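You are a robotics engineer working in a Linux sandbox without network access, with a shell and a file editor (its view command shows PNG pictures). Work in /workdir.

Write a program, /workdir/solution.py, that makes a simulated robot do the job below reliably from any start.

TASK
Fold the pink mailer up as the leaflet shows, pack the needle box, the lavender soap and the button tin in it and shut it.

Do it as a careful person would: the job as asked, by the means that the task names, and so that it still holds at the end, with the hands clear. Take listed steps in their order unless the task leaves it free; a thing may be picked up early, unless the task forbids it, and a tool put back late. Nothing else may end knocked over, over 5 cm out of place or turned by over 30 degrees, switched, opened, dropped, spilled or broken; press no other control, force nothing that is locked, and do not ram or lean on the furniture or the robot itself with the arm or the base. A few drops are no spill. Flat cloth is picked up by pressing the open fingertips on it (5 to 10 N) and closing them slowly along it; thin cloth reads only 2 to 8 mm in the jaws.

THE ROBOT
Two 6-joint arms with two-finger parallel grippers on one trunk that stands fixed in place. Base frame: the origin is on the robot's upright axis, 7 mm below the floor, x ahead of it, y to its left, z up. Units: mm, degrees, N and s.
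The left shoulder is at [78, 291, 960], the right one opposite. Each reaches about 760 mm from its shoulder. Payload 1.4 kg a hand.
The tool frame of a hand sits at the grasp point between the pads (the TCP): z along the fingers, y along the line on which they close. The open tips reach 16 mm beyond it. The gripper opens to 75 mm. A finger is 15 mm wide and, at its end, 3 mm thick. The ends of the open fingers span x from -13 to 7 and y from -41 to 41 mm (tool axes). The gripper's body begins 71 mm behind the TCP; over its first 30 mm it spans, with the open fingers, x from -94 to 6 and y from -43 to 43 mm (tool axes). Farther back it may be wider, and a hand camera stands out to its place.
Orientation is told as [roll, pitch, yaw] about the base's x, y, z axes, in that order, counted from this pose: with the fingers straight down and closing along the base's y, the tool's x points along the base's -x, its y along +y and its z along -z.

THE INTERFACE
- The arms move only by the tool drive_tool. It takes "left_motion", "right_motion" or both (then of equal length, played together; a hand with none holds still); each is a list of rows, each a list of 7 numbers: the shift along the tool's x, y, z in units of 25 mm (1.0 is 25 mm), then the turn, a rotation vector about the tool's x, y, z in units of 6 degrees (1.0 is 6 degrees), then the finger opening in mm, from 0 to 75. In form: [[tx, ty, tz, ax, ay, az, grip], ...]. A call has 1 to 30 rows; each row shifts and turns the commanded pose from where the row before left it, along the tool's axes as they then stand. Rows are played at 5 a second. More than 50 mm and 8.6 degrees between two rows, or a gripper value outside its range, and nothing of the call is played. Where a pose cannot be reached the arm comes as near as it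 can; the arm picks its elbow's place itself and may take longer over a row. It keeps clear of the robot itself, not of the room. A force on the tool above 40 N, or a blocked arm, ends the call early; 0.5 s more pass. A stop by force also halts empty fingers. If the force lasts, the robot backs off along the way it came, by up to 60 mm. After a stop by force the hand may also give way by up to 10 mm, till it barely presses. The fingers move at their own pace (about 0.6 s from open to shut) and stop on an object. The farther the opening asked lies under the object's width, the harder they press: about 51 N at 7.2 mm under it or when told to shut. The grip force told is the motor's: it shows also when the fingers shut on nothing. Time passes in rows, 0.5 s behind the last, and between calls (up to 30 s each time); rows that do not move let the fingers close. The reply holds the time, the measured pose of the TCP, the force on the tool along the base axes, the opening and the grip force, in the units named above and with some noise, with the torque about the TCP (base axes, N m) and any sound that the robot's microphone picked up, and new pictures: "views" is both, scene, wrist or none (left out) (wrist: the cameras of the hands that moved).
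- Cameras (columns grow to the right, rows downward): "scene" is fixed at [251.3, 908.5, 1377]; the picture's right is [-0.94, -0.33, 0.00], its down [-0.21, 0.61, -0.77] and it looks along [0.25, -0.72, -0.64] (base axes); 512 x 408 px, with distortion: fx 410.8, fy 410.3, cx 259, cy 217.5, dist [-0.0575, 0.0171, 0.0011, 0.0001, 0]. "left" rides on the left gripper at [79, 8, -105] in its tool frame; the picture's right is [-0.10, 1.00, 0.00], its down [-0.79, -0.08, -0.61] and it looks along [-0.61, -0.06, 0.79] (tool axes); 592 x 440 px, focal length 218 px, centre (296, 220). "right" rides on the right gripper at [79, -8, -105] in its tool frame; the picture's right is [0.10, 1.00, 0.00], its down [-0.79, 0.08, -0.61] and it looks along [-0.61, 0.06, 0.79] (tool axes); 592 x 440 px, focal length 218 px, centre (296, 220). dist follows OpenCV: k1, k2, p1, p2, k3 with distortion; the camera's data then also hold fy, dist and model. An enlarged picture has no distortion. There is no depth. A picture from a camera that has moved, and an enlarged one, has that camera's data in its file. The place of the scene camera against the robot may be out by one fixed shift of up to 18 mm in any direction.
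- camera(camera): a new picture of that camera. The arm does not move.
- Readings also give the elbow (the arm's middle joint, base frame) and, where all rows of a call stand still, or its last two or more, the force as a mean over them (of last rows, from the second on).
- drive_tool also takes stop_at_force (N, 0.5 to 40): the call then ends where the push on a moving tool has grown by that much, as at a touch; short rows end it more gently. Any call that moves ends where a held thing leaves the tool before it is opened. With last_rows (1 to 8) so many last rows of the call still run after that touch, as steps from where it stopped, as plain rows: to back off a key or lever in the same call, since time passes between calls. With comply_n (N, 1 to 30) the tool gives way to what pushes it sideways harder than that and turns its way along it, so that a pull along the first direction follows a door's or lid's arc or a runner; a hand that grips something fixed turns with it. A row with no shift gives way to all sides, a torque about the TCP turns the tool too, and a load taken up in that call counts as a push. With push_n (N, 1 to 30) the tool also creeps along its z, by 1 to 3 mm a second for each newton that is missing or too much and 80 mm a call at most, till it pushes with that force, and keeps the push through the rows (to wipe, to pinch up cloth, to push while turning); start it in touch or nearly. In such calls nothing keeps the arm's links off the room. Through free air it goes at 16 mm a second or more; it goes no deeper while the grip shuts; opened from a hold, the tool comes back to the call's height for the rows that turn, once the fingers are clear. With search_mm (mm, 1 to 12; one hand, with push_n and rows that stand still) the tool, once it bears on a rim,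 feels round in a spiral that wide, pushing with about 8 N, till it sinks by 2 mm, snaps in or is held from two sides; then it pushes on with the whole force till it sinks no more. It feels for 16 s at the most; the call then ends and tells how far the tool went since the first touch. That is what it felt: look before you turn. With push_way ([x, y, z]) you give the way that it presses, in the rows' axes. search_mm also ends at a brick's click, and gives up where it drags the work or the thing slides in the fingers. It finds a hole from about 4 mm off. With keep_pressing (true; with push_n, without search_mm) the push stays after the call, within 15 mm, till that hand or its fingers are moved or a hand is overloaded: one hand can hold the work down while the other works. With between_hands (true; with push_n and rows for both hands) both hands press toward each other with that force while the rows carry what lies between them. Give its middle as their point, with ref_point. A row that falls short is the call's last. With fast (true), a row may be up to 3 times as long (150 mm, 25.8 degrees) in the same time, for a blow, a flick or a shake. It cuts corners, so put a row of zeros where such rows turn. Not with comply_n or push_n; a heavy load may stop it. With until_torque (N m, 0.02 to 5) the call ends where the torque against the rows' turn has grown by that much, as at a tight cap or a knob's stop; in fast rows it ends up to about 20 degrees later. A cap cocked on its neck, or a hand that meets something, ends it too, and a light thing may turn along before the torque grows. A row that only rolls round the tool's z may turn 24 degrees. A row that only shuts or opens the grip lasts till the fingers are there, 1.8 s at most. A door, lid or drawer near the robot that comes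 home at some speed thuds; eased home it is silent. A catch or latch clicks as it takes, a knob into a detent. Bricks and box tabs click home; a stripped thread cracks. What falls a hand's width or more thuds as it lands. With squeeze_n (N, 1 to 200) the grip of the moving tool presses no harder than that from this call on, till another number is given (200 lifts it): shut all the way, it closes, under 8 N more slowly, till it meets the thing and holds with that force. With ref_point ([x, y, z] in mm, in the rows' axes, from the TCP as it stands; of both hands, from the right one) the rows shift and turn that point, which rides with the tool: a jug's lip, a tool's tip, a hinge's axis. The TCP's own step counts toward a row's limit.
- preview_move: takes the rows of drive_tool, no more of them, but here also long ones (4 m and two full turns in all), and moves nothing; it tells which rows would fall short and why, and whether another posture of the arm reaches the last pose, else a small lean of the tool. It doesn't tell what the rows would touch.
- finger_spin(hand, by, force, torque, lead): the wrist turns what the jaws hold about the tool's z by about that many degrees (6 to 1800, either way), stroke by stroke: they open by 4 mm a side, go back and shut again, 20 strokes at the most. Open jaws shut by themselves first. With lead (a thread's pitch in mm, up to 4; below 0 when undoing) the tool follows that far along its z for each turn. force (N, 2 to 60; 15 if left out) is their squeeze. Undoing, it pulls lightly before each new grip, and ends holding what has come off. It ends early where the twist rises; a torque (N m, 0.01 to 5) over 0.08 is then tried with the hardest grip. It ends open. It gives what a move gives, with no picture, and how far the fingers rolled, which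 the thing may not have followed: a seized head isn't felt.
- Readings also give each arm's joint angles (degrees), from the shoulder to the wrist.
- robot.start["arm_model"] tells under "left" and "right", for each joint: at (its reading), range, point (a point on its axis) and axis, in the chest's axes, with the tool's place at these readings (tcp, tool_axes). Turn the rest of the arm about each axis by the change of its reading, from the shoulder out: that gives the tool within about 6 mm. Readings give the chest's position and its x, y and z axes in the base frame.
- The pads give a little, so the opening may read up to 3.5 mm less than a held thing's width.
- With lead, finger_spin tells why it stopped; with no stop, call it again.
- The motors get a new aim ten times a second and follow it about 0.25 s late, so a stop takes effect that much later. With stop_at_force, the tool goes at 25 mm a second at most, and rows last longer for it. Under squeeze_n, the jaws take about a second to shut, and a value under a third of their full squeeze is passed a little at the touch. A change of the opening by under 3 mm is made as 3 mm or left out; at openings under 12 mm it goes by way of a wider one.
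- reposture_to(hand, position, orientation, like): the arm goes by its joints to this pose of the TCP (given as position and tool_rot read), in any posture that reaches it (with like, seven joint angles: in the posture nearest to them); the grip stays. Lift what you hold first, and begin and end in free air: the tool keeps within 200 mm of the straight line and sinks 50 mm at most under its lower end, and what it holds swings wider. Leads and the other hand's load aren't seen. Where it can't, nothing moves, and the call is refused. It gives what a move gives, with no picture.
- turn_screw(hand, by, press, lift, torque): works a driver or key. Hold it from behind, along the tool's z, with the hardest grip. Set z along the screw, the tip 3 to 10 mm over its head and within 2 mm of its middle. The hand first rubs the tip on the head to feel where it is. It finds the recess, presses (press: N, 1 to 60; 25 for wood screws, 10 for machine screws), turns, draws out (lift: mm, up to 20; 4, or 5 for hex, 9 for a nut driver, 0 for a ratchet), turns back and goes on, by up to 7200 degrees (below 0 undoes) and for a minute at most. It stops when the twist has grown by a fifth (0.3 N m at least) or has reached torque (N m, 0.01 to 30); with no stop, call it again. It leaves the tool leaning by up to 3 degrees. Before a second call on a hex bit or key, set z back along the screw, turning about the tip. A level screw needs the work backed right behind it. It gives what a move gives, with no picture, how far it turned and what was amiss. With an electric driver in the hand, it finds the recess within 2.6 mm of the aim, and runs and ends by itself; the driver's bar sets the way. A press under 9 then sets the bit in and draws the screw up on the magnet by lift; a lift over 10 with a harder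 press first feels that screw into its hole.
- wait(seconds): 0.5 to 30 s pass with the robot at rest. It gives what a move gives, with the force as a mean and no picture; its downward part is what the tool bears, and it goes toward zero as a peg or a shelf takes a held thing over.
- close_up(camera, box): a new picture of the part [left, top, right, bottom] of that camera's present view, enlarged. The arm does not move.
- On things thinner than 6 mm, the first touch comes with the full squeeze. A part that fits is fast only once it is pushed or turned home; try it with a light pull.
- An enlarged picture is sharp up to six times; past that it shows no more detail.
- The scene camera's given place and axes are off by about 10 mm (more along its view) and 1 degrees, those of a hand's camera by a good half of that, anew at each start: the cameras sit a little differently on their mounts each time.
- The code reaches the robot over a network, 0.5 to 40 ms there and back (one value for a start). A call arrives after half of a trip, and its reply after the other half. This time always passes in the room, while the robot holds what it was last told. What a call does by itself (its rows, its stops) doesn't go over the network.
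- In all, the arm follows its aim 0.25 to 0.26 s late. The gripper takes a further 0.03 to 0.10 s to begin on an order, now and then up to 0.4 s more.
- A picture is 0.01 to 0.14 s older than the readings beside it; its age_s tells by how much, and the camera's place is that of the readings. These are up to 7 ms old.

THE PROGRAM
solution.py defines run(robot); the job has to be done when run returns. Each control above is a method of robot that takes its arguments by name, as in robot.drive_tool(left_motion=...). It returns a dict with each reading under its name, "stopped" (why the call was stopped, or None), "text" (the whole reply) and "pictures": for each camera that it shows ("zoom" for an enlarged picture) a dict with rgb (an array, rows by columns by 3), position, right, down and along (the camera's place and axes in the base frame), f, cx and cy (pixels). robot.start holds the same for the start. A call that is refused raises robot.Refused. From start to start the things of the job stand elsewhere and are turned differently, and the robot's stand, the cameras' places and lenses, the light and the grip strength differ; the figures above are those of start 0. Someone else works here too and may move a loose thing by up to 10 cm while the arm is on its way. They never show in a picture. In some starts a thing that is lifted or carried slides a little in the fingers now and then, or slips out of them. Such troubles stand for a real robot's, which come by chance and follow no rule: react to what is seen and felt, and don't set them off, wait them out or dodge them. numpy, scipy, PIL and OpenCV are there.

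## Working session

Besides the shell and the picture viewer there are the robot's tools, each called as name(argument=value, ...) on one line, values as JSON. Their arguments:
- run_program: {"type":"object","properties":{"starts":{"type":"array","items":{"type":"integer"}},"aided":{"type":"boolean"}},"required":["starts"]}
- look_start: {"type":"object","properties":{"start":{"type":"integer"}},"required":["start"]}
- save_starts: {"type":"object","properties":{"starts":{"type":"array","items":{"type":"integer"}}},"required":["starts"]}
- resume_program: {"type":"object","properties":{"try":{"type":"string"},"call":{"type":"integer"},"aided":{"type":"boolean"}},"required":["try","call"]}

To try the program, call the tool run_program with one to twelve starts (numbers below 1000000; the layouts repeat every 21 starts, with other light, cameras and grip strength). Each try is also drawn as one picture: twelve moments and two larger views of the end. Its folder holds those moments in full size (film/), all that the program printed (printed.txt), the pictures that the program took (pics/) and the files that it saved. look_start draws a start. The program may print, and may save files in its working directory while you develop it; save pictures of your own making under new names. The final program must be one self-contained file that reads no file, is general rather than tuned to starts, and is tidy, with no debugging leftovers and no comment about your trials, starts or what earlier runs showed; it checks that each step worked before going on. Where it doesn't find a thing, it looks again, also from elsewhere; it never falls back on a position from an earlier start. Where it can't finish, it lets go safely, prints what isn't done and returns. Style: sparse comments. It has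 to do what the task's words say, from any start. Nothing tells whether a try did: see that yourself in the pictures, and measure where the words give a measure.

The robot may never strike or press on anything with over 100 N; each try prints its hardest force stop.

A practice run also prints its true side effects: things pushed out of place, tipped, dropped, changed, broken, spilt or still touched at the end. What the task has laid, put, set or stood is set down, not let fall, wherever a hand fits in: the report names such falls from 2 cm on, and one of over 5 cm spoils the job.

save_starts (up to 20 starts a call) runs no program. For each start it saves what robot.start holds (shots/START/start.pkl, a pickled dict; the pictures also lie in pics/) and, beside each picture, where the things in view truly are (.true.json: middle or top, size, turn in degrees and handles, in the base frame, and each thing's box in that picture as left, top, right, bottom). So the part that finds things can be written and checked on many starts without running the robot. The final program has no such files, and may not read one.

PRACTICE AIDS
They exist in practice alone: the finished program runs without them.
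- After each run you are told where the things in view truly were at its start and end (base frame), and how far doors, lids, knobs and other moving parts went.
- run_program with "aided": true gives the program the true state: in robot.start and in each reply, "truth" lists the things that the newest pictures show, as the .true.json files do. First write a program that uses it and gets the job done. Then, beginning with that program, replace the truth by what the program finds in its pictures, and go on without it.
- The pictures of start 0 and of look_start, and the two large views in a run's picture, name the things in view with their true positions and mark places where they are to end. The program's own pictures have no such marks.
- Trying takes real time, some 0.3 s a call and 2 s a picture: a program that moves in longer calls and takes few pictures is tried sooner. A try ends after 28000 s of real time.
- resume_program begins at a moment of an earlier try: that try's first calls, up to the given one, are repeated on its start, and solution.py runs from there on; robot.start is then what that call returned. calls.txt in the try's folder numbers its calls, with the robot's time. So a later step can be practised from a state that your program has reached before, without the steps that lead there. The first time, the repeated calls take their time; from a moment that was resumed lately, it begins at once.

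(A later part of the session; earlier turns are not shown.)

View /workdir/v/a.png

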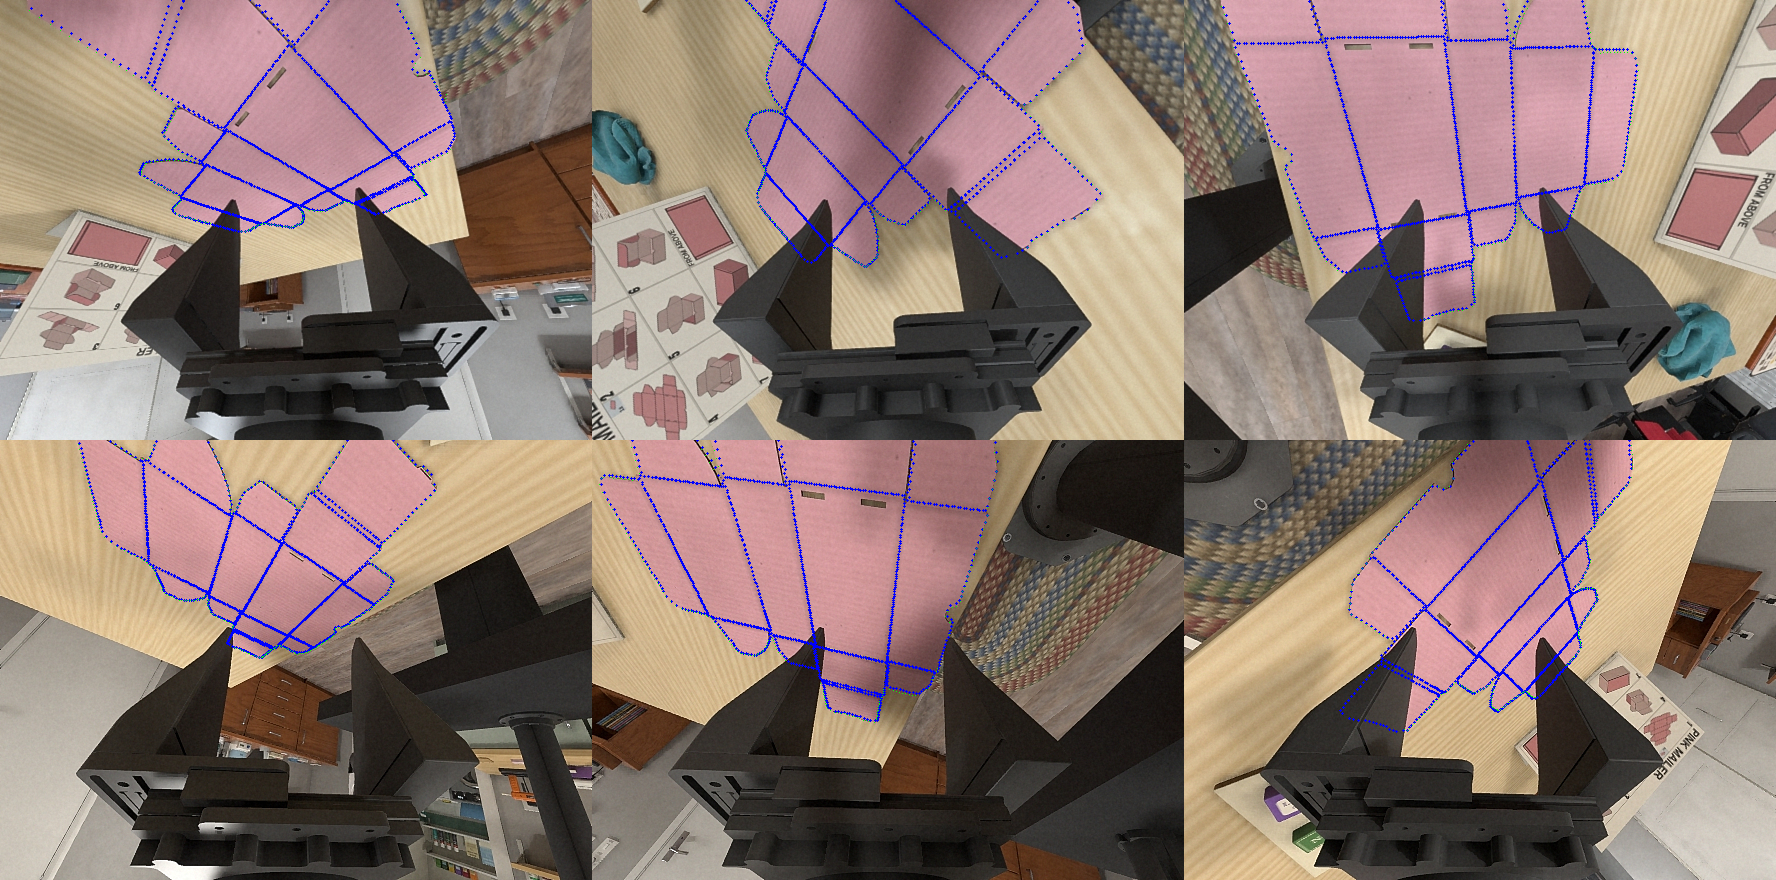

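```bash
cd /workdir
cat > exp/e6.py <<'E'
def run(robot):
    rig=Rig(Spy(robot));m=Mailer(load_state(rig,'/workdir/runs/008_start19/cal.state')['m']);L,Rr=rig.arms
    u,v=m.way(1,0),m.way(0,1)
    def to(a,P,R,g=0): return [dict(grip=g)]+by_joints(a,solve(a.side,P,R)[0])
    P=m.at(60,0,1.4);o=heading(bearing(P-SHOULDER['right']));RR=attitude(o*sin(30)-Z*cos(30),-o)@turn(Z*90)
    RL=attitude(-Z,-v)
    rig.move_together({Rr:to(Rr,P+30*Z,RR),L:to(L,m.at(-260,0,30),RL)})
    rig.move(Rr,dict(at=P,step=8),dict(push=-14*Z,rows=3));show(rig,Rr,m)
    track([rig.view(L),rig.view()],m,np.r_[5,5,0,0,0,2,np.zeros(16)]);print(fmt(m))
    rig.move(L,dict(at=m.at(-258,0,6),step=8));rig.settle(L);show(rig,L,m)
    rig.move(L,dict(at=m.at(-258,0,-1.4),step=3),dict(push=-1*Z));show(rig,L,m)
    rig.move(L,dict(at=m.at(-253,0,-1.4),step=2),dict(push=3*u-Z,rows=3));show(rig,L,m)
    def arc(a,r): return m.at(-98.4-r*cos(a),0,r*sin(a))
    for a,f in((2,3),(6,3),(15,3),(25,3),(35,3),(45,2),(60,2)):
        rig.move(L,dict(at=arc(a,154),push=f*(u*cos(a)-Z*sin(a)),step=4,axes=attitude(u*sin(a*.7)-Z*cos(a*.7),-v)),views='wrist');show(rig,L,m,a)
    rig.move(L,dict(at=arc(50,180),push=0*Z,step=8),views='both');show(rig,L,m,'rel')
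    rig.move(L,dict(rows=30),views='both');show(rig,L,m,'rel')
E
./build.sh exp/e6.py
```

```text
(no output)
```

resume_program(try="runs/008_start19", call=44, aided=true)

```text
start 19: the program crashed; ended at 151 s after 17 calls; force stops 0; side effects: swap box is still touched; swap box left inner is still touched; picture: runs/009_start19/film.png
truly, at the start (base frame, mm): pink mailer middle [446.0, 123.0, 751.0], turned -93.0 degrees; needle box middle [478.0, -289.0, 766.0], turned 49.0 degrees; pink mailer inside top [450.0, 123.0, 753.0], turned -93.0 degrees; lavender soap middle [411.0, -222.0, 766.0], turned 40.0 degrees; button tin middle [545.0, -357.0, 766.0], turned 45.0 degrees; pink mailer right front ear middle [349.0, 8.0, 751.0], turned to -0.0 degrees (shut 90.0, open 0.0); pink mailer front wall middle [353.0, 128.0, 751.0], turned to 0.0 degrees (shut 90.0, open 0.0); pink mailer right outer wall middle [439.0, -11.0, 751.0], turned to -0.0 degrees (shut 90.0, open 0.0); pink mailer left front ear middle [360.0, 248.0, 751.0], turned to -0.0 degrees (shut 90.0, open 0.0); pink mailer right wall top middle [438.0, -51.0, 751.0], turned to 0.0 degrees (shut 90.0, open 0.0); pink mailer right inner wall middle [436.0, -90.0, 751.0], turned to 0.0 degrees (shut 90.0, open 0.0); pink mailer left outer wall middle [452.0, 258.0, 751.0], turned to -0.0 degrees (shut 90.0, open 0.0); pink mailer right back ear middle [532.0, -1.0, 751.0], turned to 0.0 degrees (shut 90.0, open 0.0); pink mailer back wall middle [539.0, 119.0, 751.0], turned to -0.0 degrees (shut 90.0, open 0.0); pink mailer left wall top middle [454.0, 298.0, 751.0], turned to 0.0 degrees (shut 90.0, open 0.0); pink mailer left back ear middle [543.0, 239.0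, 751.0], turned to 0.0 degrees (shut 90.0, open 0.0)
truly, at the end (base frame, mm): pink mailer middle [446.0, 123.0, 751.0], turned -93.0 degrees; needle box middle [478.0, -289.0, 766.0], turned 49.0 degrees; pink mailer inside top [450.0, 123.0, 753.0], turned -93.0 degrees; lavender soap middle [411.0, -222.0, 766.0], turned 40.0 degrees; button tin middle [545.0, -357.0, 766.0], turned 45.0 degrees; pink mailer left inner wall middle [453.0, 287.0, 845.0], turned to 8.7 degrees (shut 90.0, open 0.0); pink mailer right outer wall middle [440.0, -11.0, 751.0], turned to 0.0 degrees (shut 90.0, open 0.0); pink mailer left wall top middle [453.0, 271.0, 810.0], turned to 9.4 degrees (shut 90.0, open 0.0); pink mailer right front ear middle [349.0, 8.0, 751.0], turned to 0.0 degrees (shut 90.0, open 0.0); pink mailer front wall middle [353.0, 128.0, 751.0], turned to 0.0 degrees (shut 90.0, open 0.0); pink mailer right wall top middle [438.0, -51.0, 751.0], turned to -0.0 degrees (shut 90.0, open 0.0); pink mailer right back ear middle [532.0, -1.0, 751.0], turned to 0.0 degrees (shut 90.0, open 0.0); pink mailer back wall middle [539.0, 119.0, 751.0], turned to 0.0 degrees (shut 90.0, open 0.0); pink mailer left outer wall middle [451.0, 246.0, 779.0], turned to 49.1 degrees (shut 90.0, open 0.0); pink mailer right inner wall middle [436.0, -90.0, 751.0], turned to -0.0 degrees (shut 90.0, open 0.0); pink mailer left front ear middle [360.0, 248.0, 751.0], turned to 0.0 degrees (shut 90.0, open 0.0)
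truly, parts that move: pink mailer right front ear turns from 90 (shut) to 0 (open) degrees: -0 at the start, -0 to -0 on the way, 0 at the end; pink mailer front wall turns from 90 (shut) to 0 (open) degrees: 0 at the start, 0 to 0 on the way, 0 at the end; pink mailer right outer wall turns from 90 (shut) to 0 (open) degrees: -0 at the start, -0 to -0 on the way, 0 at the end; pink mailer left front ear turns from 90 (shut) to 0 (open) degrees: -0 at the start, -0 to -0 on the way, 0 at the end; pink mailer right wall top turns from 90 (shut) to 0 (open) degrees: 0 at the start, 0 to 0 on the way, -0 at the end; pink mailer right inner wall turns from 90 (shut) to 0 (open) degrees: 0 at the start, 0 to 0 on the way, -0 at the end; pink mailer left outer wall turns from 90 (shut) to 0 (open) degrees: -0 at the start, -0 to 49.1 on the way, 49.1 at the end; pink mailer right back ear turns from 90 (shut) to 0 (open) degrees: 0 at the start, 0 to 0 on the way, 0 at the end
2  r [60.  -9.3 -1.6] e [ 0.  -9.3 -3. ] F [ 1.2 -0.7 18.7]  T [446, 123, 751] y-93 
[452.2 116.4 749.2] y-92.8 
8  l [-257.7   -1.1    5.8] e [ 0.3 -1.1 -0.2] F [-0.  -5.3  1.3]  T [446, 123, 751] y-93 
9  l [-258.1   -0.9   -0.7] e [-0.1 -0.9  0.7] F [ 1.4 -2.8  3.9]  T [446, 123, 751] y-93 
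10  l [-252.1    0.7   -0.3] e [0.9 0.7 1.1] F [-3.3  1.4  0.5]  T [446, 123, 751] y-93 
11 2 l [-251.8    0.     3.3] e [ 0.5  0.  -2. ] F [-1.7 -1.4 -2.1]  T [446, 123, 751] y-93 
12 6 l [-251.3   -0.1   10.6] e [ 0.3 -0.1 -5.5] F [-3.3  0.1 -2.5]  T [446, 123, 751] y-93 o-=2 t-=2 i-=2
13 15 l [-246.8   -0.1   35. ] e [ 0.4 -0.1 -4.8] F [-1.3  0.6 -2.7]  T [446, 123, 751] y-93 o-=7 t-=6 i-=6
14 25 l [-236.1   -0.    60.6] e [ 1.9 -0.  -4.5] F [-0.2 -4.  -0.3]  T [446, 123, 751] y-93 o-=14 t-=11 i-=10
15 35 l [-223.5   -0.3   81.6] e [ 1.1 -0.3 -6.7] F [ 1.3 -6.4 -0.4]  T [446, 123, 751] y-93 o-=22 t-=12 i-=11
16 45 l [-207.7    0.5  103.7] e [-0.4  0.5 -5.2] F [ 3.6 -7.2 -0.2]  T [446, 123, 751] y-93 o-=34 i-=10
17 60 l [-179.9    0.4  126.3] e [-4.5  0.4 -7.1] F [ 2.3 -8.8 -0.6]  T [446, 123, 751] y-93 o-=49 t-=9 i-=9
Traceback (most recent call last):
  File "solution.py", line 770, in run
    rig.move(L,dict(at=arc(50,180),push=0*Z,step=8),views='both');show(rig,L,m,'rel')
    ~~~~~~~~^^^^^^^^^^^^^^^^^^^^^^^^^^^^^^^^^^^^^^^^^^^^^^^^^^^^^
  File "solution.py", line 233, in move
    self.move_together({arm: path}, **options)
    ~~~~~~~~~~~~~~~~~~^^^^^^^^^^^^^^^^^^^^^^^^
  File "solution.py", line 236, in move_together
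    plans = {arm: arm.plan(path) for arm, path in paths.items()}
                  ~~~~~~~~^^^^^^
  File "solution.py", line 184, in plan
    raise Trouble(f'the {self.side} hand does not reach {tip.round()}')
<run_path>.Trouble: the left hand does not reach [462. 307. 884.]
```

```bash
cd /workdir
cat > exp/e7.py <<'E'
def run(robot):
    rig=Rig(Spy(robot));m=Mailer(load_state(rig,'/workdir/runs/008_start19/cal.state')['m']);L,Rr=rig.arms
    u,v=m.way(1,0),m.way(0,1)
    def to(a,P,R,g=0): return [dict(grip=g)]+by_joints(a,solve(a.side,P,R)[0])
    P=m.at(50,42,1.4);RR=attitude(-u*sin(45)-Z*cos(45),v)
    if Rr.slack(P,RR)<0: RR=attitude(-u*sin(45)-Z*cos(45),-v)
    RL=attitude(-Z,u);U=-45
    RL=attitude(-Z+.3*u,-u)
    rig.move_together({Rr:to(Rr,P+30*Z,RR),L:to(L,m.at(U,-138,30),RL)})
    rig.move(Rr,dict(at=P-3*Z,step=8),dict(push=-14*Z,rows=3));show(rig,Rr,m)
    rig.move(L,dict(at=m.at(U,-139,6),step=8));rig.settle(L)
    rig.move(L,dict(at=m.at(U,-139,-1.4),step=3),dict(push=-1*Z));show(rig,L,m)
    rig.move(L,dict(at=m.at(U,-133,-1.4),step=2),dict(push=3*v-Z,rows=3));show(rig,L,m)
    def arc(a,r): return m.at(U,-56.5-r*cos(a),r*sin(a))
    def att(a): return attitude(v*sin(a)-Z*cos(a)+.3*u,-u)
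    for a,f in((5,3),(15,3),(30,3),(45,2),(60,2),(80,1)):
        rig.move(L,dict(at=arc(a,75),push=f*(v*cos(a)-Z*sin(a)),step=4,axes=att(a*.5)),views='wrist');show(rig,L,m,a)
    rig.move(L,dict(at=arc(80,100),push=0*Z,step=8),dict(at=arc(30,100)),views='both');show(rig,L,m,'rel')
    rig.move(L,dict(rows=30),views='both');show(rig,L,m,'rel')
    for top in(90,110,130,150,170):
        rig.move(L,dict(at=arc(15,75)),*[dict(at=arc(a,60),step=8,axes=att(40 if a<110 else 25)) for a in range(20,top+1,10)],views='both');show(rig,L,m,top)
        rig.move(L,*[dict(at=arc(a,62),step=12,axes=att(40 if a<110 else 25)) for a in range(top,19,-10)],dict(at=arc(15,85)),views='both');show(rig,L,m,'rel')
    rig.move(L,dict(rows=60),views='both');show(rig,L,m,'rel')
E
./build.sh exp/e7.py
```

```text
(no output)
```

resume_program(try="runs/008_start19", call=44, aided=true)

```text
start 19: the program ran to its end; ended at 221 s after 31 calls; force stops 0; side effects: swap box is still touched; picture: runs/010_start19/film.png
truly, at the start (base frame, mm): pink mailer middle [446.0, 123.0, 751.0], turned -93.0 degrees; needle box middle [478.0, -289.0, 766.0], turned 49.0 degrees; pink mailer inside top [450.0, 123.0, 753.0], turned -93.0 degrees; lavender soap middle [411.0, -222.0, 766.0], turned 40.0 degrees; button tin middle [545.0, -357.0, 766.0], turned 45.0 degrees; pink mailer right front ear middle [349.0, 8.0, 751.0], turned to -0.0 degrees (shut 90.0, open 0.0); pink mailer front wall middle [353.0, 128.0, 751.0], turned to 0.0 degrees (shut 90.0, open 0.0); pink mailer right outer wall middle [439.0, -11.0, 751.0], turned to -0.0 degrees (shut 90.0, open 0.0); pink mailer left front ear middle [360.0, 248.0, 751.0], turned to -0.0 degrees (shut 90.0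, open 0.0); pink mailer right wall top middle [438.0, -51.0, 751.0], turned to 0.0 degrees (shut 90.0, open 0.0); pink mailer right inner wall middle [436.0, -90.0, 751.0], turned to 0.0 degrees (shut 90.0, open 0.0); pink mailer left outer wall middle [452.0, 258.0, 751.0], turned to -0.0 degrees (shut 90.0, open 0.0); pink mailer right back ear middle [532.0, -1.0, 751.0], turned to 0.0 degrees (shut 90.0, open 0.0); pink mailer back wall middle [539.0, 119.0, 751.0], turned to -0.0 degrees (shut 90.0, open 0.0); pink mailer left wall top middle [454.0, 298.0, 751.0], turned to 0.0 degrees (shut 90.0, open 0.0); pink mailer left back ear middle [543.0, 239.0, 751.0], turned to 0.0 degrees (shut 90.0, open 0.0)
truly, at the end (base frame, mm): pink mailer middle [447.0, 124.0, 751.0], turned -93.0 degrees; needle box middle [478.0, -289.0, 766.0], turned 49.0 degrees; pink mailer inside top [451.0, 124.0, 753.0], turned -93.0 degrees; lavender soap middle [411.0, -222.0, 766.0], turned 40.0 degrees; button tin middle [545.0, -357.0, 766.0], turned 45.0 degrees; pink mailer back wall middle [540.0, 120.0, 751.0], turned to 0.0 degrees (shut 90.0, open 0.0); pink mailer front wall middle [354.0, 129.0, 752.0], turned to 1.1 degrees (shut 90.0, open 0.0); pink mailer right back ear middle [532.0, 0.0, 751.0], turned to 0.0 degrees (shut 90.0, open 0.0); pink mailer right outer wall middle [440.0, -11.0, 751.0], turned to 0.0 degrees (shut 90.0, open 0.0); pink mailer left front ear middle [361.0, 249.0, 752.0], turned to 0.0 degrees (shut 90.0, open 0.0); pink mailer right wall top middle [438.0, -50.0, 751.0], turned to -0.0 degrees (shut 90.0, open 0.0); pink mailer right front ear middle [349.0, 9.0, 752.0], turned to -0.0 degrees (shut 90.0, open 0.0); pink mailer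 lid middle [631.0, 115.0, 751.0], turned to -0.0 degrees (shut 90.0, open 0.0); pink mailer right lid wing middle [625.0, 1.0, 751.0], turned to 0.0 degrees (shut 90.0, open 0.0); pink mailer right inner wall middle [436.0, -90.0, 751.0], turned to -0.0 degrees (shut 90.0, open 0.0); pink mailer left outer wall middle [454.0, 259.0, 751.0], turned to 0.0 degrees (shut 90.0, open 0.0)
truly, parts that move: pink mailer right front ear turns from 90 (shut) to 0 (open) degrees: -0 at the start, -0 to -0 on the way, -0 at the end; pink mailer front wall turns from 90 (shut) to 0 (open) degrees: 0 at the start, 0 to 1.1 on the way, 1.1 at the end; pink mailer right outer wall turns from 90 (shut) to 0 (open) degrees: -0 at the start, -0 to -0 on the way, 0 at the end; pink mailer left front ear turns from 90 (shut) to 0 (open) degrees: -0 at the start, -0 to -0 on the way, 0 at the end; pink mailer right wall top turns from 90 (shut) to 0 (open) degrees: 0 at the start, 0 to 0 on the way, -0 at the end; pink mailer right inner wall turns from 90 (shut) to 0 (open) degrees: 0 at the start, 0 to 0 on the way, -0 at the end; pink mailer left outer wall turns from 90 (shut) to 0 (open) degrees: -0 at the start, -0 to -0 on the way, 0 at the end; pink mailer right back ear turns from 90 (shut) to 0 (open) degrees: 0 at the start, 0 to 0 on the way, 0 at the end
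3  r [45.1 38.3 -1.3] e [-4.9 -3.7  0.3] F [ 1.6 -1.5 15.8]  T [446, 124, 751] y-93 
8  l [ -47.8 -144.3   -4.2] e [-2.8 -5.3 -2.8] F [0.1 0.6 0.5]  T [446, 124, 751] y-93 
9  l [ -47.4 -132.1   -2.4] e [-2.4  0.9 -1. ] F [ 0.6 -8.   1.8]  T [446, 124, 751] y-93 
10 5 l [ -44.6 -116.1   11.1] e [ 0.4 15.1  4.5] F [ 1.2  2.7 -2.5]  T [447, 124, 751] y-93 front=1
11 15 l [ -43.2 -106.    27.6] e [ 1.8 22.9  8.2] F [ 1.1  4.2 -2. ]  T [447, 124, 751] y-93 front=1
12 30 l [ -44.8 -106.3   44.3] e [ 0.2 15.1  6.8] F [ 0.2  3.7 -0.7]  T [447, 124, 751] y-93 front=1
13 45 l [ -46.5 -106.    55.1] e [-1.5  3.5  2. ] F [ 1.4  3.6 -1.2]  T [447, 124, 751] y-93 front=1
14 60 l [-48.5 -96.8  64.1] e [-3.5 -2.8 -0.9] F [ 0.6  3.3 -0.4]  T [447, 124, 751] y-93 front=1
15 80 l [-49.1 -77.8  65.1] e [-4.1 -8.3 -8.8] F [-0.5  0.2  2.7]  T [447, 124, 751] y-93 front=1
16 rel l [ -50.7 -151.3   39.8] e [ -5.7  -8.2 -10.2] F [-1.   0.4  2.9]  T [447, 124, 751] y-93 front=1
17 rel l [ -47.9 -145.7   44.8] e [-2.9 -2.6 -5.2] F [-2.1  0.7  2.4]  T [447, 124, 751] y-93 front=1
18 90 l [-44.3 -57.1  59.8] e [ 0.7 -0.6 -0.2] F [-0.4 -4.2  0.7]  T [447, 124, 751] y-93 front=1
19 rel l [ -47.9 -144.4   18.6] e [-2.9 -5.8 -3.4] F [ 0.6  1.7 -2.7]  T [447, 124, 751] y-93 front=1
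20 110 l [-41.9 -27.9  60.9] e [3.1 8.1 4.5] F [-0.2 -3.7  0.5]  T [447, 124, 751] y-93 front=1
21 rel l [ -49.  -143.7   19.9] e [-4.  -5.1 -2.1] F [-0.3  2.1 -1.3]  T [447, 124, 751] y-93 front=1
22 130 l [-44.1 -16.6  46.6] e [0.9 1.3 0.7] F [-0.9 -4.2  0.8]  T [447, 124, 751] y-93 front=1
23 rel l [ -50.4 -142.4   19.8] e [-5.4 -3.8 -2.2] F [ 0.6  2.7 -3. ]  T [447, 124, 751] y-93 front=1
25 150 l [-44.4  -5.8  30.3] e [ 0.6 -1.2  0.3] F [-0.4 -3.3  1.4]  T [447, 124, 751] y-93 front=1
26 rel l [ -49.9 -144.8   17.8] e [-4.9 -6.2 -4.2] F [ 0.1  1.9 -2.8]  T [447, 124, 751] y-93 front=1
28 170 l [-44.7  -0.4  10.1] e [ 0.3 -2.9 -0.3] F [-1.9 -4.   1.8]  T [447, 124, 751] y-93 front=1
29 rel l [ -49.5 -143.9   18.9] e [-4.5 -5.3 -3.1] F [ 0.2  1.8 -2.3]  T [447, 124, 751] y-93 front=1
31 rel l [ -48.1 -139.5   23.3] e [-3.1 -0.9  1.3] F [-0.3  1.9 -1.4]  T [447, 124, 751] y-93 front=1
```

```bash
cd /workdir; cat > exp/e8.py <<'E'
def run(robot):
    rig=Rig(Spy(robot));rng=np.random.default_rng(1);L=[]
    def log(tag):
        for a in rig.arms: L.append((tag,a.side,solve(a.side,*a.command)[0],a.joints_for(*a.aim)[0],a.q.copy(),a.way.copy(),a.felt.copy(),rig.reply['t']))
    def ok(a,q):
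        p,R,J=chain(a.side,q)
        return 830<p[2]<960 and 280<p[0]<560 and p[1]*np.sign(SHOULDER[a.side][1])>130 and R[2,2]<-.5 and a.slack(p,R)>6
    def sample(a):
        while True:
            q=rng.uniform([-50,0,35,0,-40,-90],[50,80,125,82,40,90])
            if ok(a,q): return q
    for k in range(8):
        Q={a:sample(a) for a in rig.arms}
        rig.move_together({a:by_joints(a,Q[a]) for a in rig.arms});log('far')
        for j in range(14):
            P={};mode=j%2;size=rng.choice([2,4,8])
            for a in rig.arms:
                while True:
                    q=Q[a]+rng.uniform(-1,1,6)*size
                    if ok(a,q): break
                n=6;t=np.arange(1,n+1)/n
                if mode: t=t*t*(3-2*t)
                P[a]=[dict(zip(('at','axes'),chain(a.side,Q[a]+(q-Q[a])*x)[:2]),step=45) for x in t];Q[a]=q
            rig.move_together(P);log(('lin','ease')[mode])
            if j>=12:
                rig.move_together({a:[dict(rows=2)] for a in rig.arms});log('w1')
                rig.move_together({a:[dict(rows=10)] for a in rig.arms});log('w2')
    pickle.dump(L,open('log.pkl','wb'))
E
./build.sh exp/e8.py
```

```text
(no output)
```

run_program(starts=[19], aided=true)

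```text
start 19: the program ran to its end; ended at 285 s after 153 calls; force stops 0; side effects: none; picture: runs/011_start19/film.png
truly, at the start (base frame, mm): pink mailer middle [446.0, 123.0, 751.0], turned -93.0 degrees; needle box middle [478.0, -289.0, 766.0], turned 49.0 degrees; pink mailer inside top [450.0, 123.0, 753.0], turned -93.0 degrees; lavender soap middle [411.0, -222.0, 766.0], turned 40.0 degrees; button tin middle [545.0, -357.0, 766.0], turned 45.0 degrees; pink mailer right front ear middle [349.0, 8.0, 751.0], turned to -0.0 degrees (shut 90.0, open 0.0); pink mailer front wall middle [353.0, 128.0, 751.0], turned to 0.0 degrees (shut 90.0, open 0.0); pink mailer right outer wall middle [439.0, -11.0, 751.0], turned to -0.0 degrees (shut 90.0, open 0.0); pink mailer left front ear middle [360.0, 248.0, 751.0], turned to -0.0 degrees (shut 90.0, open 0.0); pink mailer right wall top middle [438.0, -51.0, 751.0], turned to 0.0 degrees (shut 90.0, open 0.0); pink mailer right inner wall middle [436.0, -90.0, 751.0], turned to 0.0 degrees (shut 90.0, open 0.0); pink mailer left outer wall middle [452.0, 258.0, 751.0], turned to -0.0 degrees (shut 90.0, open 0.0); pink mailer right back ear middle [532.0, -1.0, 751.0], turned to 0.0 degrees (shut 90.0, open 0.0); pink mailer back wall middle [539.0, 119.0, 751.0], turned to -0.0 degrees (shut 90.0, open 0.0); pink mailer left wall top middle [454.0, 298.0, 751.0], turned to 0.0 degrees (shut 90.0, open 0.0); pink mailer left back ear middle [543.0, 239.0, 751.0], turned to 0.0 degrees (shut 90.0, open 0.0)
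truly, at the end (base frame, mm): pink mailer middle [446.0, 123.0, 751.0], turned -93.0 degrees; needle box middle [478.0, -289.0, 766.0], turned 49.0 degrees; pink mailer inside top [450.0, 123.0, 753.0], turned -93.0 degrees; lavender soap middle [411.0, -222.0, 766.0], turned 40.0 degrees; button tin middle [545.0, -357.0, 766.0], turned 45.0 degrees; pink mailer left back ear middle [543.0, 239.0, 751.0], turned to 0.0 degrees (shut 90.0, open 0.0); pink mailer left outer wall middle [452.0, 258.0, 751.0], turned to -0.0 degrees (shut 90.0, open 0.0); pink mailer left wall top middle [454.0, 298.0, 751.0], turned to 0.0 degrees (shut 90.0, open 0.0); pink mailer left inner wall middle [456.0, 337.0, 751.0], turned to 0.0 degrees (shut 90.0, open 0.0); pink mailer left lid wing middle [635.0, 229.0, 751.0], turned to 0.0 degrees (shut 90.0, open 0.0); pink mailer back wall middle [539.0, 119.0, 751.0], turned to -0.0 degrees (shut 90.0, open 0.0); pink mailer left front ear middle [360.0, 248.0, 751.0], turned to -0.0 degrees (shut 90.0, open 0.0); pink mailer lid middle [630.0, 115.0, 751.0], turned to -0.0 degrees (shut 90.0, open 0.0); pink mailer front wall middle [353.0, 128.0, 751.0], turned to 0.0 degrees (shut 90.0, open 0.0); pink mailer tuck flap middle [718.0, 111.0, 751.0], turned to -0.0 degrees (shut 90.0, open 0.0); pink mailer right back ear middle [532.0, -1.0, 751.0], turned to 0.0 degrees (shut 90.0, open 0.0)
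truly, parts that move: pink mailer right front ear turns from 90 (shut) to 0 (open) degrees: -0 at the start, -0 to -0 on the way, -0 at the end; pink mailer front wall turns from 90 (shut) to 0 (open) degrees: 0 at the start, 0 to 0 on the way, 0 at the end; pink mailer right outer wall turns from 90 (shut) to 0 (open) degrees: -0 at the start, -0 to -0 on the way, -0 at the end; pink mailer left front ear turns from 90 (shut) to 0 (open) degrees: -0 at the start, -0 to -0 on the way, -0 at the end; pink mailer right wall top turns from 90 (shut) to 0 (open) degrees: 0 at the start, 0 to 0 on the way, 0 at the end; pink mailer right inner wall turns from 90 (shut) to 0 (open) degrees: 0 at the start, 0 to 0 on the way, 0 at the end; pink mailer left outer wall turns from 90 (shut) to 0 (open) degrees: -0 at the start, -0 to -0 on the way, -0 at the end; pink mailer right back ear turns from 90 (shut) to 0 (open) degrees: 0 at the start, 0 to 0 on the way, 0 at the end
```

```bash
cd /workdir; cat > exp/an8.py <<'E'
exec(open('/workdir/exp/off.py').read())
np.set_printoptions(precision=2)
def grav(q):
    p,R,F=chain('left',q)
    ms=[(1,1.2,(F[1][0]+F[2][0])/2),(2,.9,(F[2][0]+F[3][0])/2),(3,.45,F[4][0]),(4,.4,F[4][0]+R[:,2]*10),(5,.6,F[4][0]+R[:,2]*80)]
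    return np.array([sum(np.cross(c-F[j][0],[0,0,-9.81*m])@F[j][1] for k,m,c in ms if k>=j)/1000 for j in range(6)])
L=pickle.load(open(glob.glob('/workdir/runs/011*/log.pkl')[0],'rb'))
im=np.full((900,1800,3),255,np.uint8)
for r,side in enumerate(('left','right')):
    l=[x for x in L if x[1]==side];tag=np.array([x[0] for x in l]);C,A,Q,W,F=[np.array([x[i] for x in l]) for i in(2,3,4,5,6)]
    G=np.array([grav(q) for q in Q]);D=np.r_[np.zeros((1,6)),np.diff(A,axis=0)];E=C-Q
    for t in('far','lin','ease'):
        s=tag==t;print(side,t,'lag',(E*W)[s].mean(0),'sd',(E*W)[s].std(0),'mean',(A-Q)[s].mean(0))
    for t in('w1','w2'):
        i=np.nonzero(tag==t)[0];print(t,((Q[i]-Q[i-1])*W[i]).mean(0),((Q[i]-Q[i-1])*W[i]).std(0))
    for j in range(6):
        s=np.isin(tag,['lin','ease'])&(abs(D[:,j])>.5)
        B=np.c_[W[s,j],np.ones(s.sum()),G[s,j]-G[s,j].mean()*(j==2),(abs(G[s,j])-abs(G[s,j]).mean()*(j==2))*W[s,j],D[s,j]];k=np.linalg.lstsq(B,E[s,j],rcond=None)[0];print(j,k,(B@k-E[s,j]).std().round(2))
        for rr in(r,2): cv2.line(im,(j*300+150,rr*300),(j*300+150,rr*300+290),0);cv2.line(im,(j*300,rr*300+150),(j*300+290,rr*300+150),0)
        for i in np.nonzero(np.isin(tag,['lin','ease']))[0]:
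            c=(0,0,255) if tag[i]=='lin' else (255,0,0)
            cv2.circle(im,(int(j*300+150+D[i,j]*17),int(r*300+150-E[i,j]*65)),2,c,-1)
            if r==0: cv2.circle(im,(int(j*300+150+G[i,j]*(12 if j<3 else 100)),int(750-E[i,j]*65)),2,c,-1)
    for nm,f in(('J3',lambda q,e:np.linalg.solve(lever_arms(side,q)[:3],-(np.radians(e)*STIFFNESS)[:3])),('pinv',lambda q,e:np.linalg.lstsq(lever_arms(side,q),-(np.radians(e)*STIFFNESS),rcond=None)[0])):
        P=np.array([f(q,e) for q,e in zip(Q,E)]);k=(P*F).sum(0)/(P*P).sum(0);print(nm,k,(F-k*P).std(0),F.std(0))
cv2.imwrite('/workdir/v/a.png',im)
E
python3 exp/an8.py
```

```text
left far lag [0.22 1.24 1.01 0.94 0.85 1.15] sd [0.06 0.27 0.19 0.29 0.27 0.41] mean [-0.   -0.2  -0.02 -0.26 -0.01  0.08]
left lin lag [0.37 1.23 0.85 0.74 0.83 0.65] sd [0.11 0.29 0.33 0.31 0.23 0.24] mean [-0.02 -0.13  0.03 -0.11 -0.01 -0.07]
left ease lag [0.4  1.2  0.74 0.73 0.74 0.63] sd [0.13 0.25 0.29 0.3  0.21 0.19] mean [-0.03 -0.15 -0.06 -0.16  0.03 -0.05]
w1 [0.   0.01 0.01 0.06 0.08 0.09] [0.02 0.05 0.05 0.11 0.17 0.11]
w2 [-0.  0. -0.  0. -0.  0.] [0. 0. 0. 0. 0. 0.]
0 [ 0.41 -0.03  0.    0.   -0.  ] 0.11
1 [ 0.17 -0.12 -0.01  0.13  0.01] 0.16
2 [ 0.84 -0.01  0.16  0.24  0.  ] 0.27
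3 [ 0.42 -0.07 -0.1   0.34  0.04] 0.21
4 [ 0.64  0.02 -0.47  0.86  0.02] 0.16
5 [ 0.57 -0.06 -0.   -0.    0.04] 0.16
J3 [0.48 0.33 0.15] [1.23 1.03 1.36] [3.63 1.45 1.57]
pinv [0.73 0.44 0.24] [1.51 1.14 1.21] [3.63 1.45 1.57]
right far lag [0.23 1.19 0.76 0.88 1.   0.62] sd [0.19 0.24 0.36 0.3  0.41 0.25] mean [-0.12 -0.17 -0.24 -0.1  -0.04 -0.2 ]
right lin lag [0.31 1.35 0.88 0.77 0.87 0.55] sd [0.17 0.29 0.46 0.28 0.23 0.17] mean [-0.11 -0.05 -0.33  0.06 -0.11 -0.05]
right ease lag [0.38 1.36 0.81 0.72 0.83 0.52] sd [0.17 0.3  0.47 0.27 0.2  0.19] mean [-0.13 -0.13 -0.33  0.04 -0.05 -0.09]
w1 [0.   0.03 0.02 0.15 0.08 0.09] [0.02 0.06 0.09 0.16 0.1  0.13]
w2 [-0.  0. -0. -0. -0.  0.] [0.   0.01 0.01 0.01 0.   0.  ]
0 [ 0.39 -0.12  0.    0.   -0.01] 0.12
1 [ 0.38 -0.02 -0.01  0.11  0.01] 0.16
2 [ 0.83 -0.32 -0.2   0.12  0.  ] 0.3
3 [0.58 0.02 0.17 0.35 0.01] 0.22
4 [ 0.6  -0.03 -0.35  0.85  0.04] 0.14
5 [ 0.51 -0.07  0.    0.    0.02] 0.16
J3 [0.51 0.36 0.08] [1.57 1.54 1.42] [4.22 2.39 1.5 ]
pinv [1.09 0.62 0.2 ] [1.71 1.61 1.28] [4.22 2.39 1.5 ]
```

View /workdir/v/a.png

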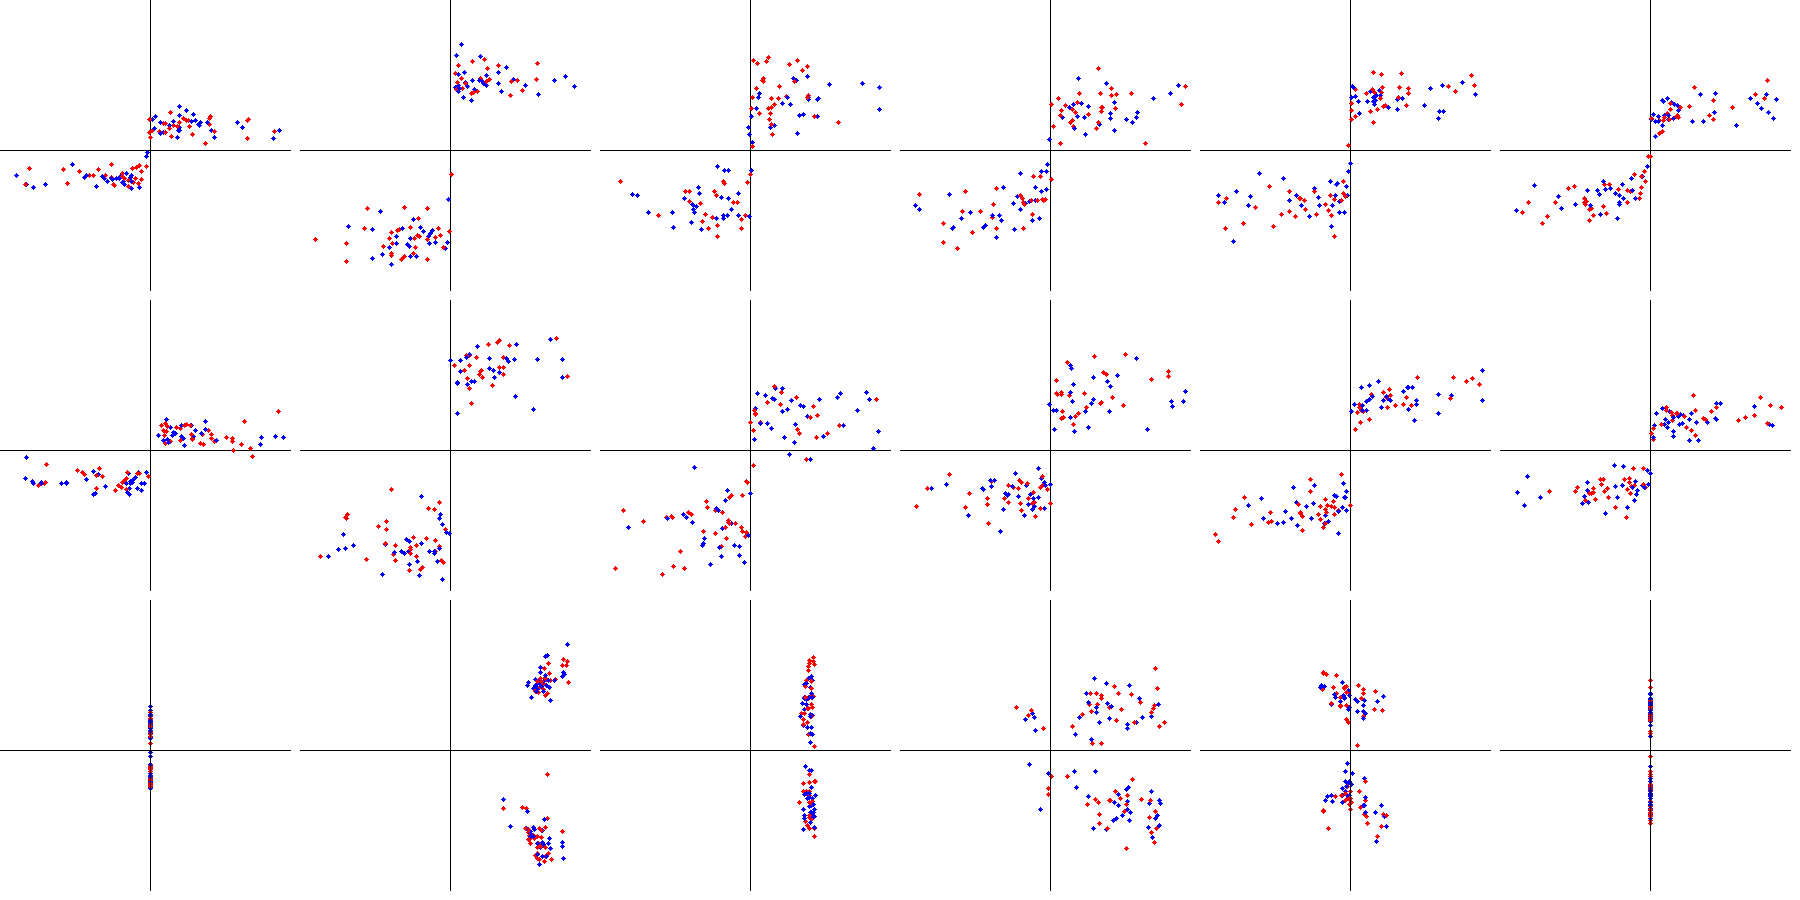

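```bash
cd /workdir; cat >> exp/an8.py <<'E'
print('----')
for side in('left','right'):
    l=[x for x in L if x[1]==side];tag=np.array([x[0] for x in l]);C,A,Q,W,F=[np.array([x[i] for x in l]) for i in(2,3,4,5,6)]
    G=np.array([grav(q) for q in Q]);D=np.r_[np.zeros((1,6)),np.diff(A,axis=0)];E=C-Q;FL=np.r_[np.zeros((1,6)),np.diff(W,axis=0)]/2
    for j in range(6):
        s=np.isin(tag,['lin','ease'])&(abs(D[:,j])>.3)
        f={'1':np.ones(len(l)),'gw':abs(G[:,j])*W[:,j]}
        for k in range(6): f.update({f'w{k}':W[:,k],f'd{k}':D[:,k],f'g{k}':G[:,k],f'fl{k}':FL[:,k],f'q{k}':Q[:,k]/50})
        for per in(3,4,5,6,8,9,10,12,15,18,20,30,36,45,60,90): f.update({f's{per}':np.sin(Q[:,j]*2*np.pi/per),f'c{per}':np.cos(Q[:,j]*2*np.pi/per)})
        ch=['1',f'w{j}'];o=[]
        def fit(c):
            B=np.array([f[x][s] for x in c]).T;k=np.linalg.lstsq(B,E[s,j],rcond=None)[0];return (B@k-E[s,j]).std(),k
        for it in range(3):
            ch.append(min(f,key=lambda x:fit(ch+[x])[0]));o.append(round(float(fit(ch)[0]),2))
        print(side,j,round(fit(ch[:2])[0],2),ch,fit(ch)[1],o)
E
python3 exp/an8.py | sed -n '/----/,$p'
```

```text
----
left 0 0.11 ['1', 'w0', 's45', 'c60', 'w4'] [-0.03  0.4   0.04  0.03 -0.02] [0.1, 0.1, 0.1]
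left 1 0.2 ['1', 'w1', 'gw', 'g4', 'q3'] [-0.27  0.34  0.12  0.52  0.13] [0.17, 0.14, 0.13]
left 2 0.28 ['1', 'w2', 'q3', 's15', 'q5'] [ 0.04  0.84 -0.21 -0.11  0.11] [0.26, 0.25, 0.24]
left 3 0.25 ['1', 'w3', 'gw', 'd3', 'q3'] [-0.19  0.41  0.34  0.04  0.12] [0.23, 0.22, 0.21]
left 4 0.2 ['1', 'w4', 'gw', 'g4', 'd4'] [ 0.02  0.62  0.87 -0.45  0.02] [0.17, 0.16, 0.15]
left 5 0.19 ['1', 'w5', 'd5', 'd2', 's45'] [-0.04  0.53  0.05 -0.01  0.06] [0.16, 0.16, 0.15]
right 0 0.12 ['1', 'w0', 'q2', 'd0', 'c20'] [-0.35  0.38  0.13 -0.01  0.03] [0.11, 0.11, 0.11]
right 1 0.29 ['1', 'w1', 'gw', 'c4', 's12'] [-0.12  0.39  0.11 -0.07 -0.07] [0.17, 0.16, 0.15]
right 2 0.33 ['1', 'w2', 'g1', 'q0', 'w3'] [ 0.25  0.83 -0.06  0.17 -0.08] [0.29, 0.28, 0.26]
right 3 0.26 ['1', 'w3', 'gw', 'g1', 'q0'] [-0.35  0.59  0.37  0.05 -0.15] [0.23, 0.2, 0.19]
right 4 0.2 ['1', 'w4', 'gw', 'd4', 'g4'] [-0.03  0.57  0.87  0.04 -0.34] [0.18, 0.15, 0.14]
right 5 0.16 ['1', 'w5', 'g1', 's30', 'd5'] [ 0.12  0.52 -0.02  0.04  0.01] [0.16, 0.15, 0.15]
```

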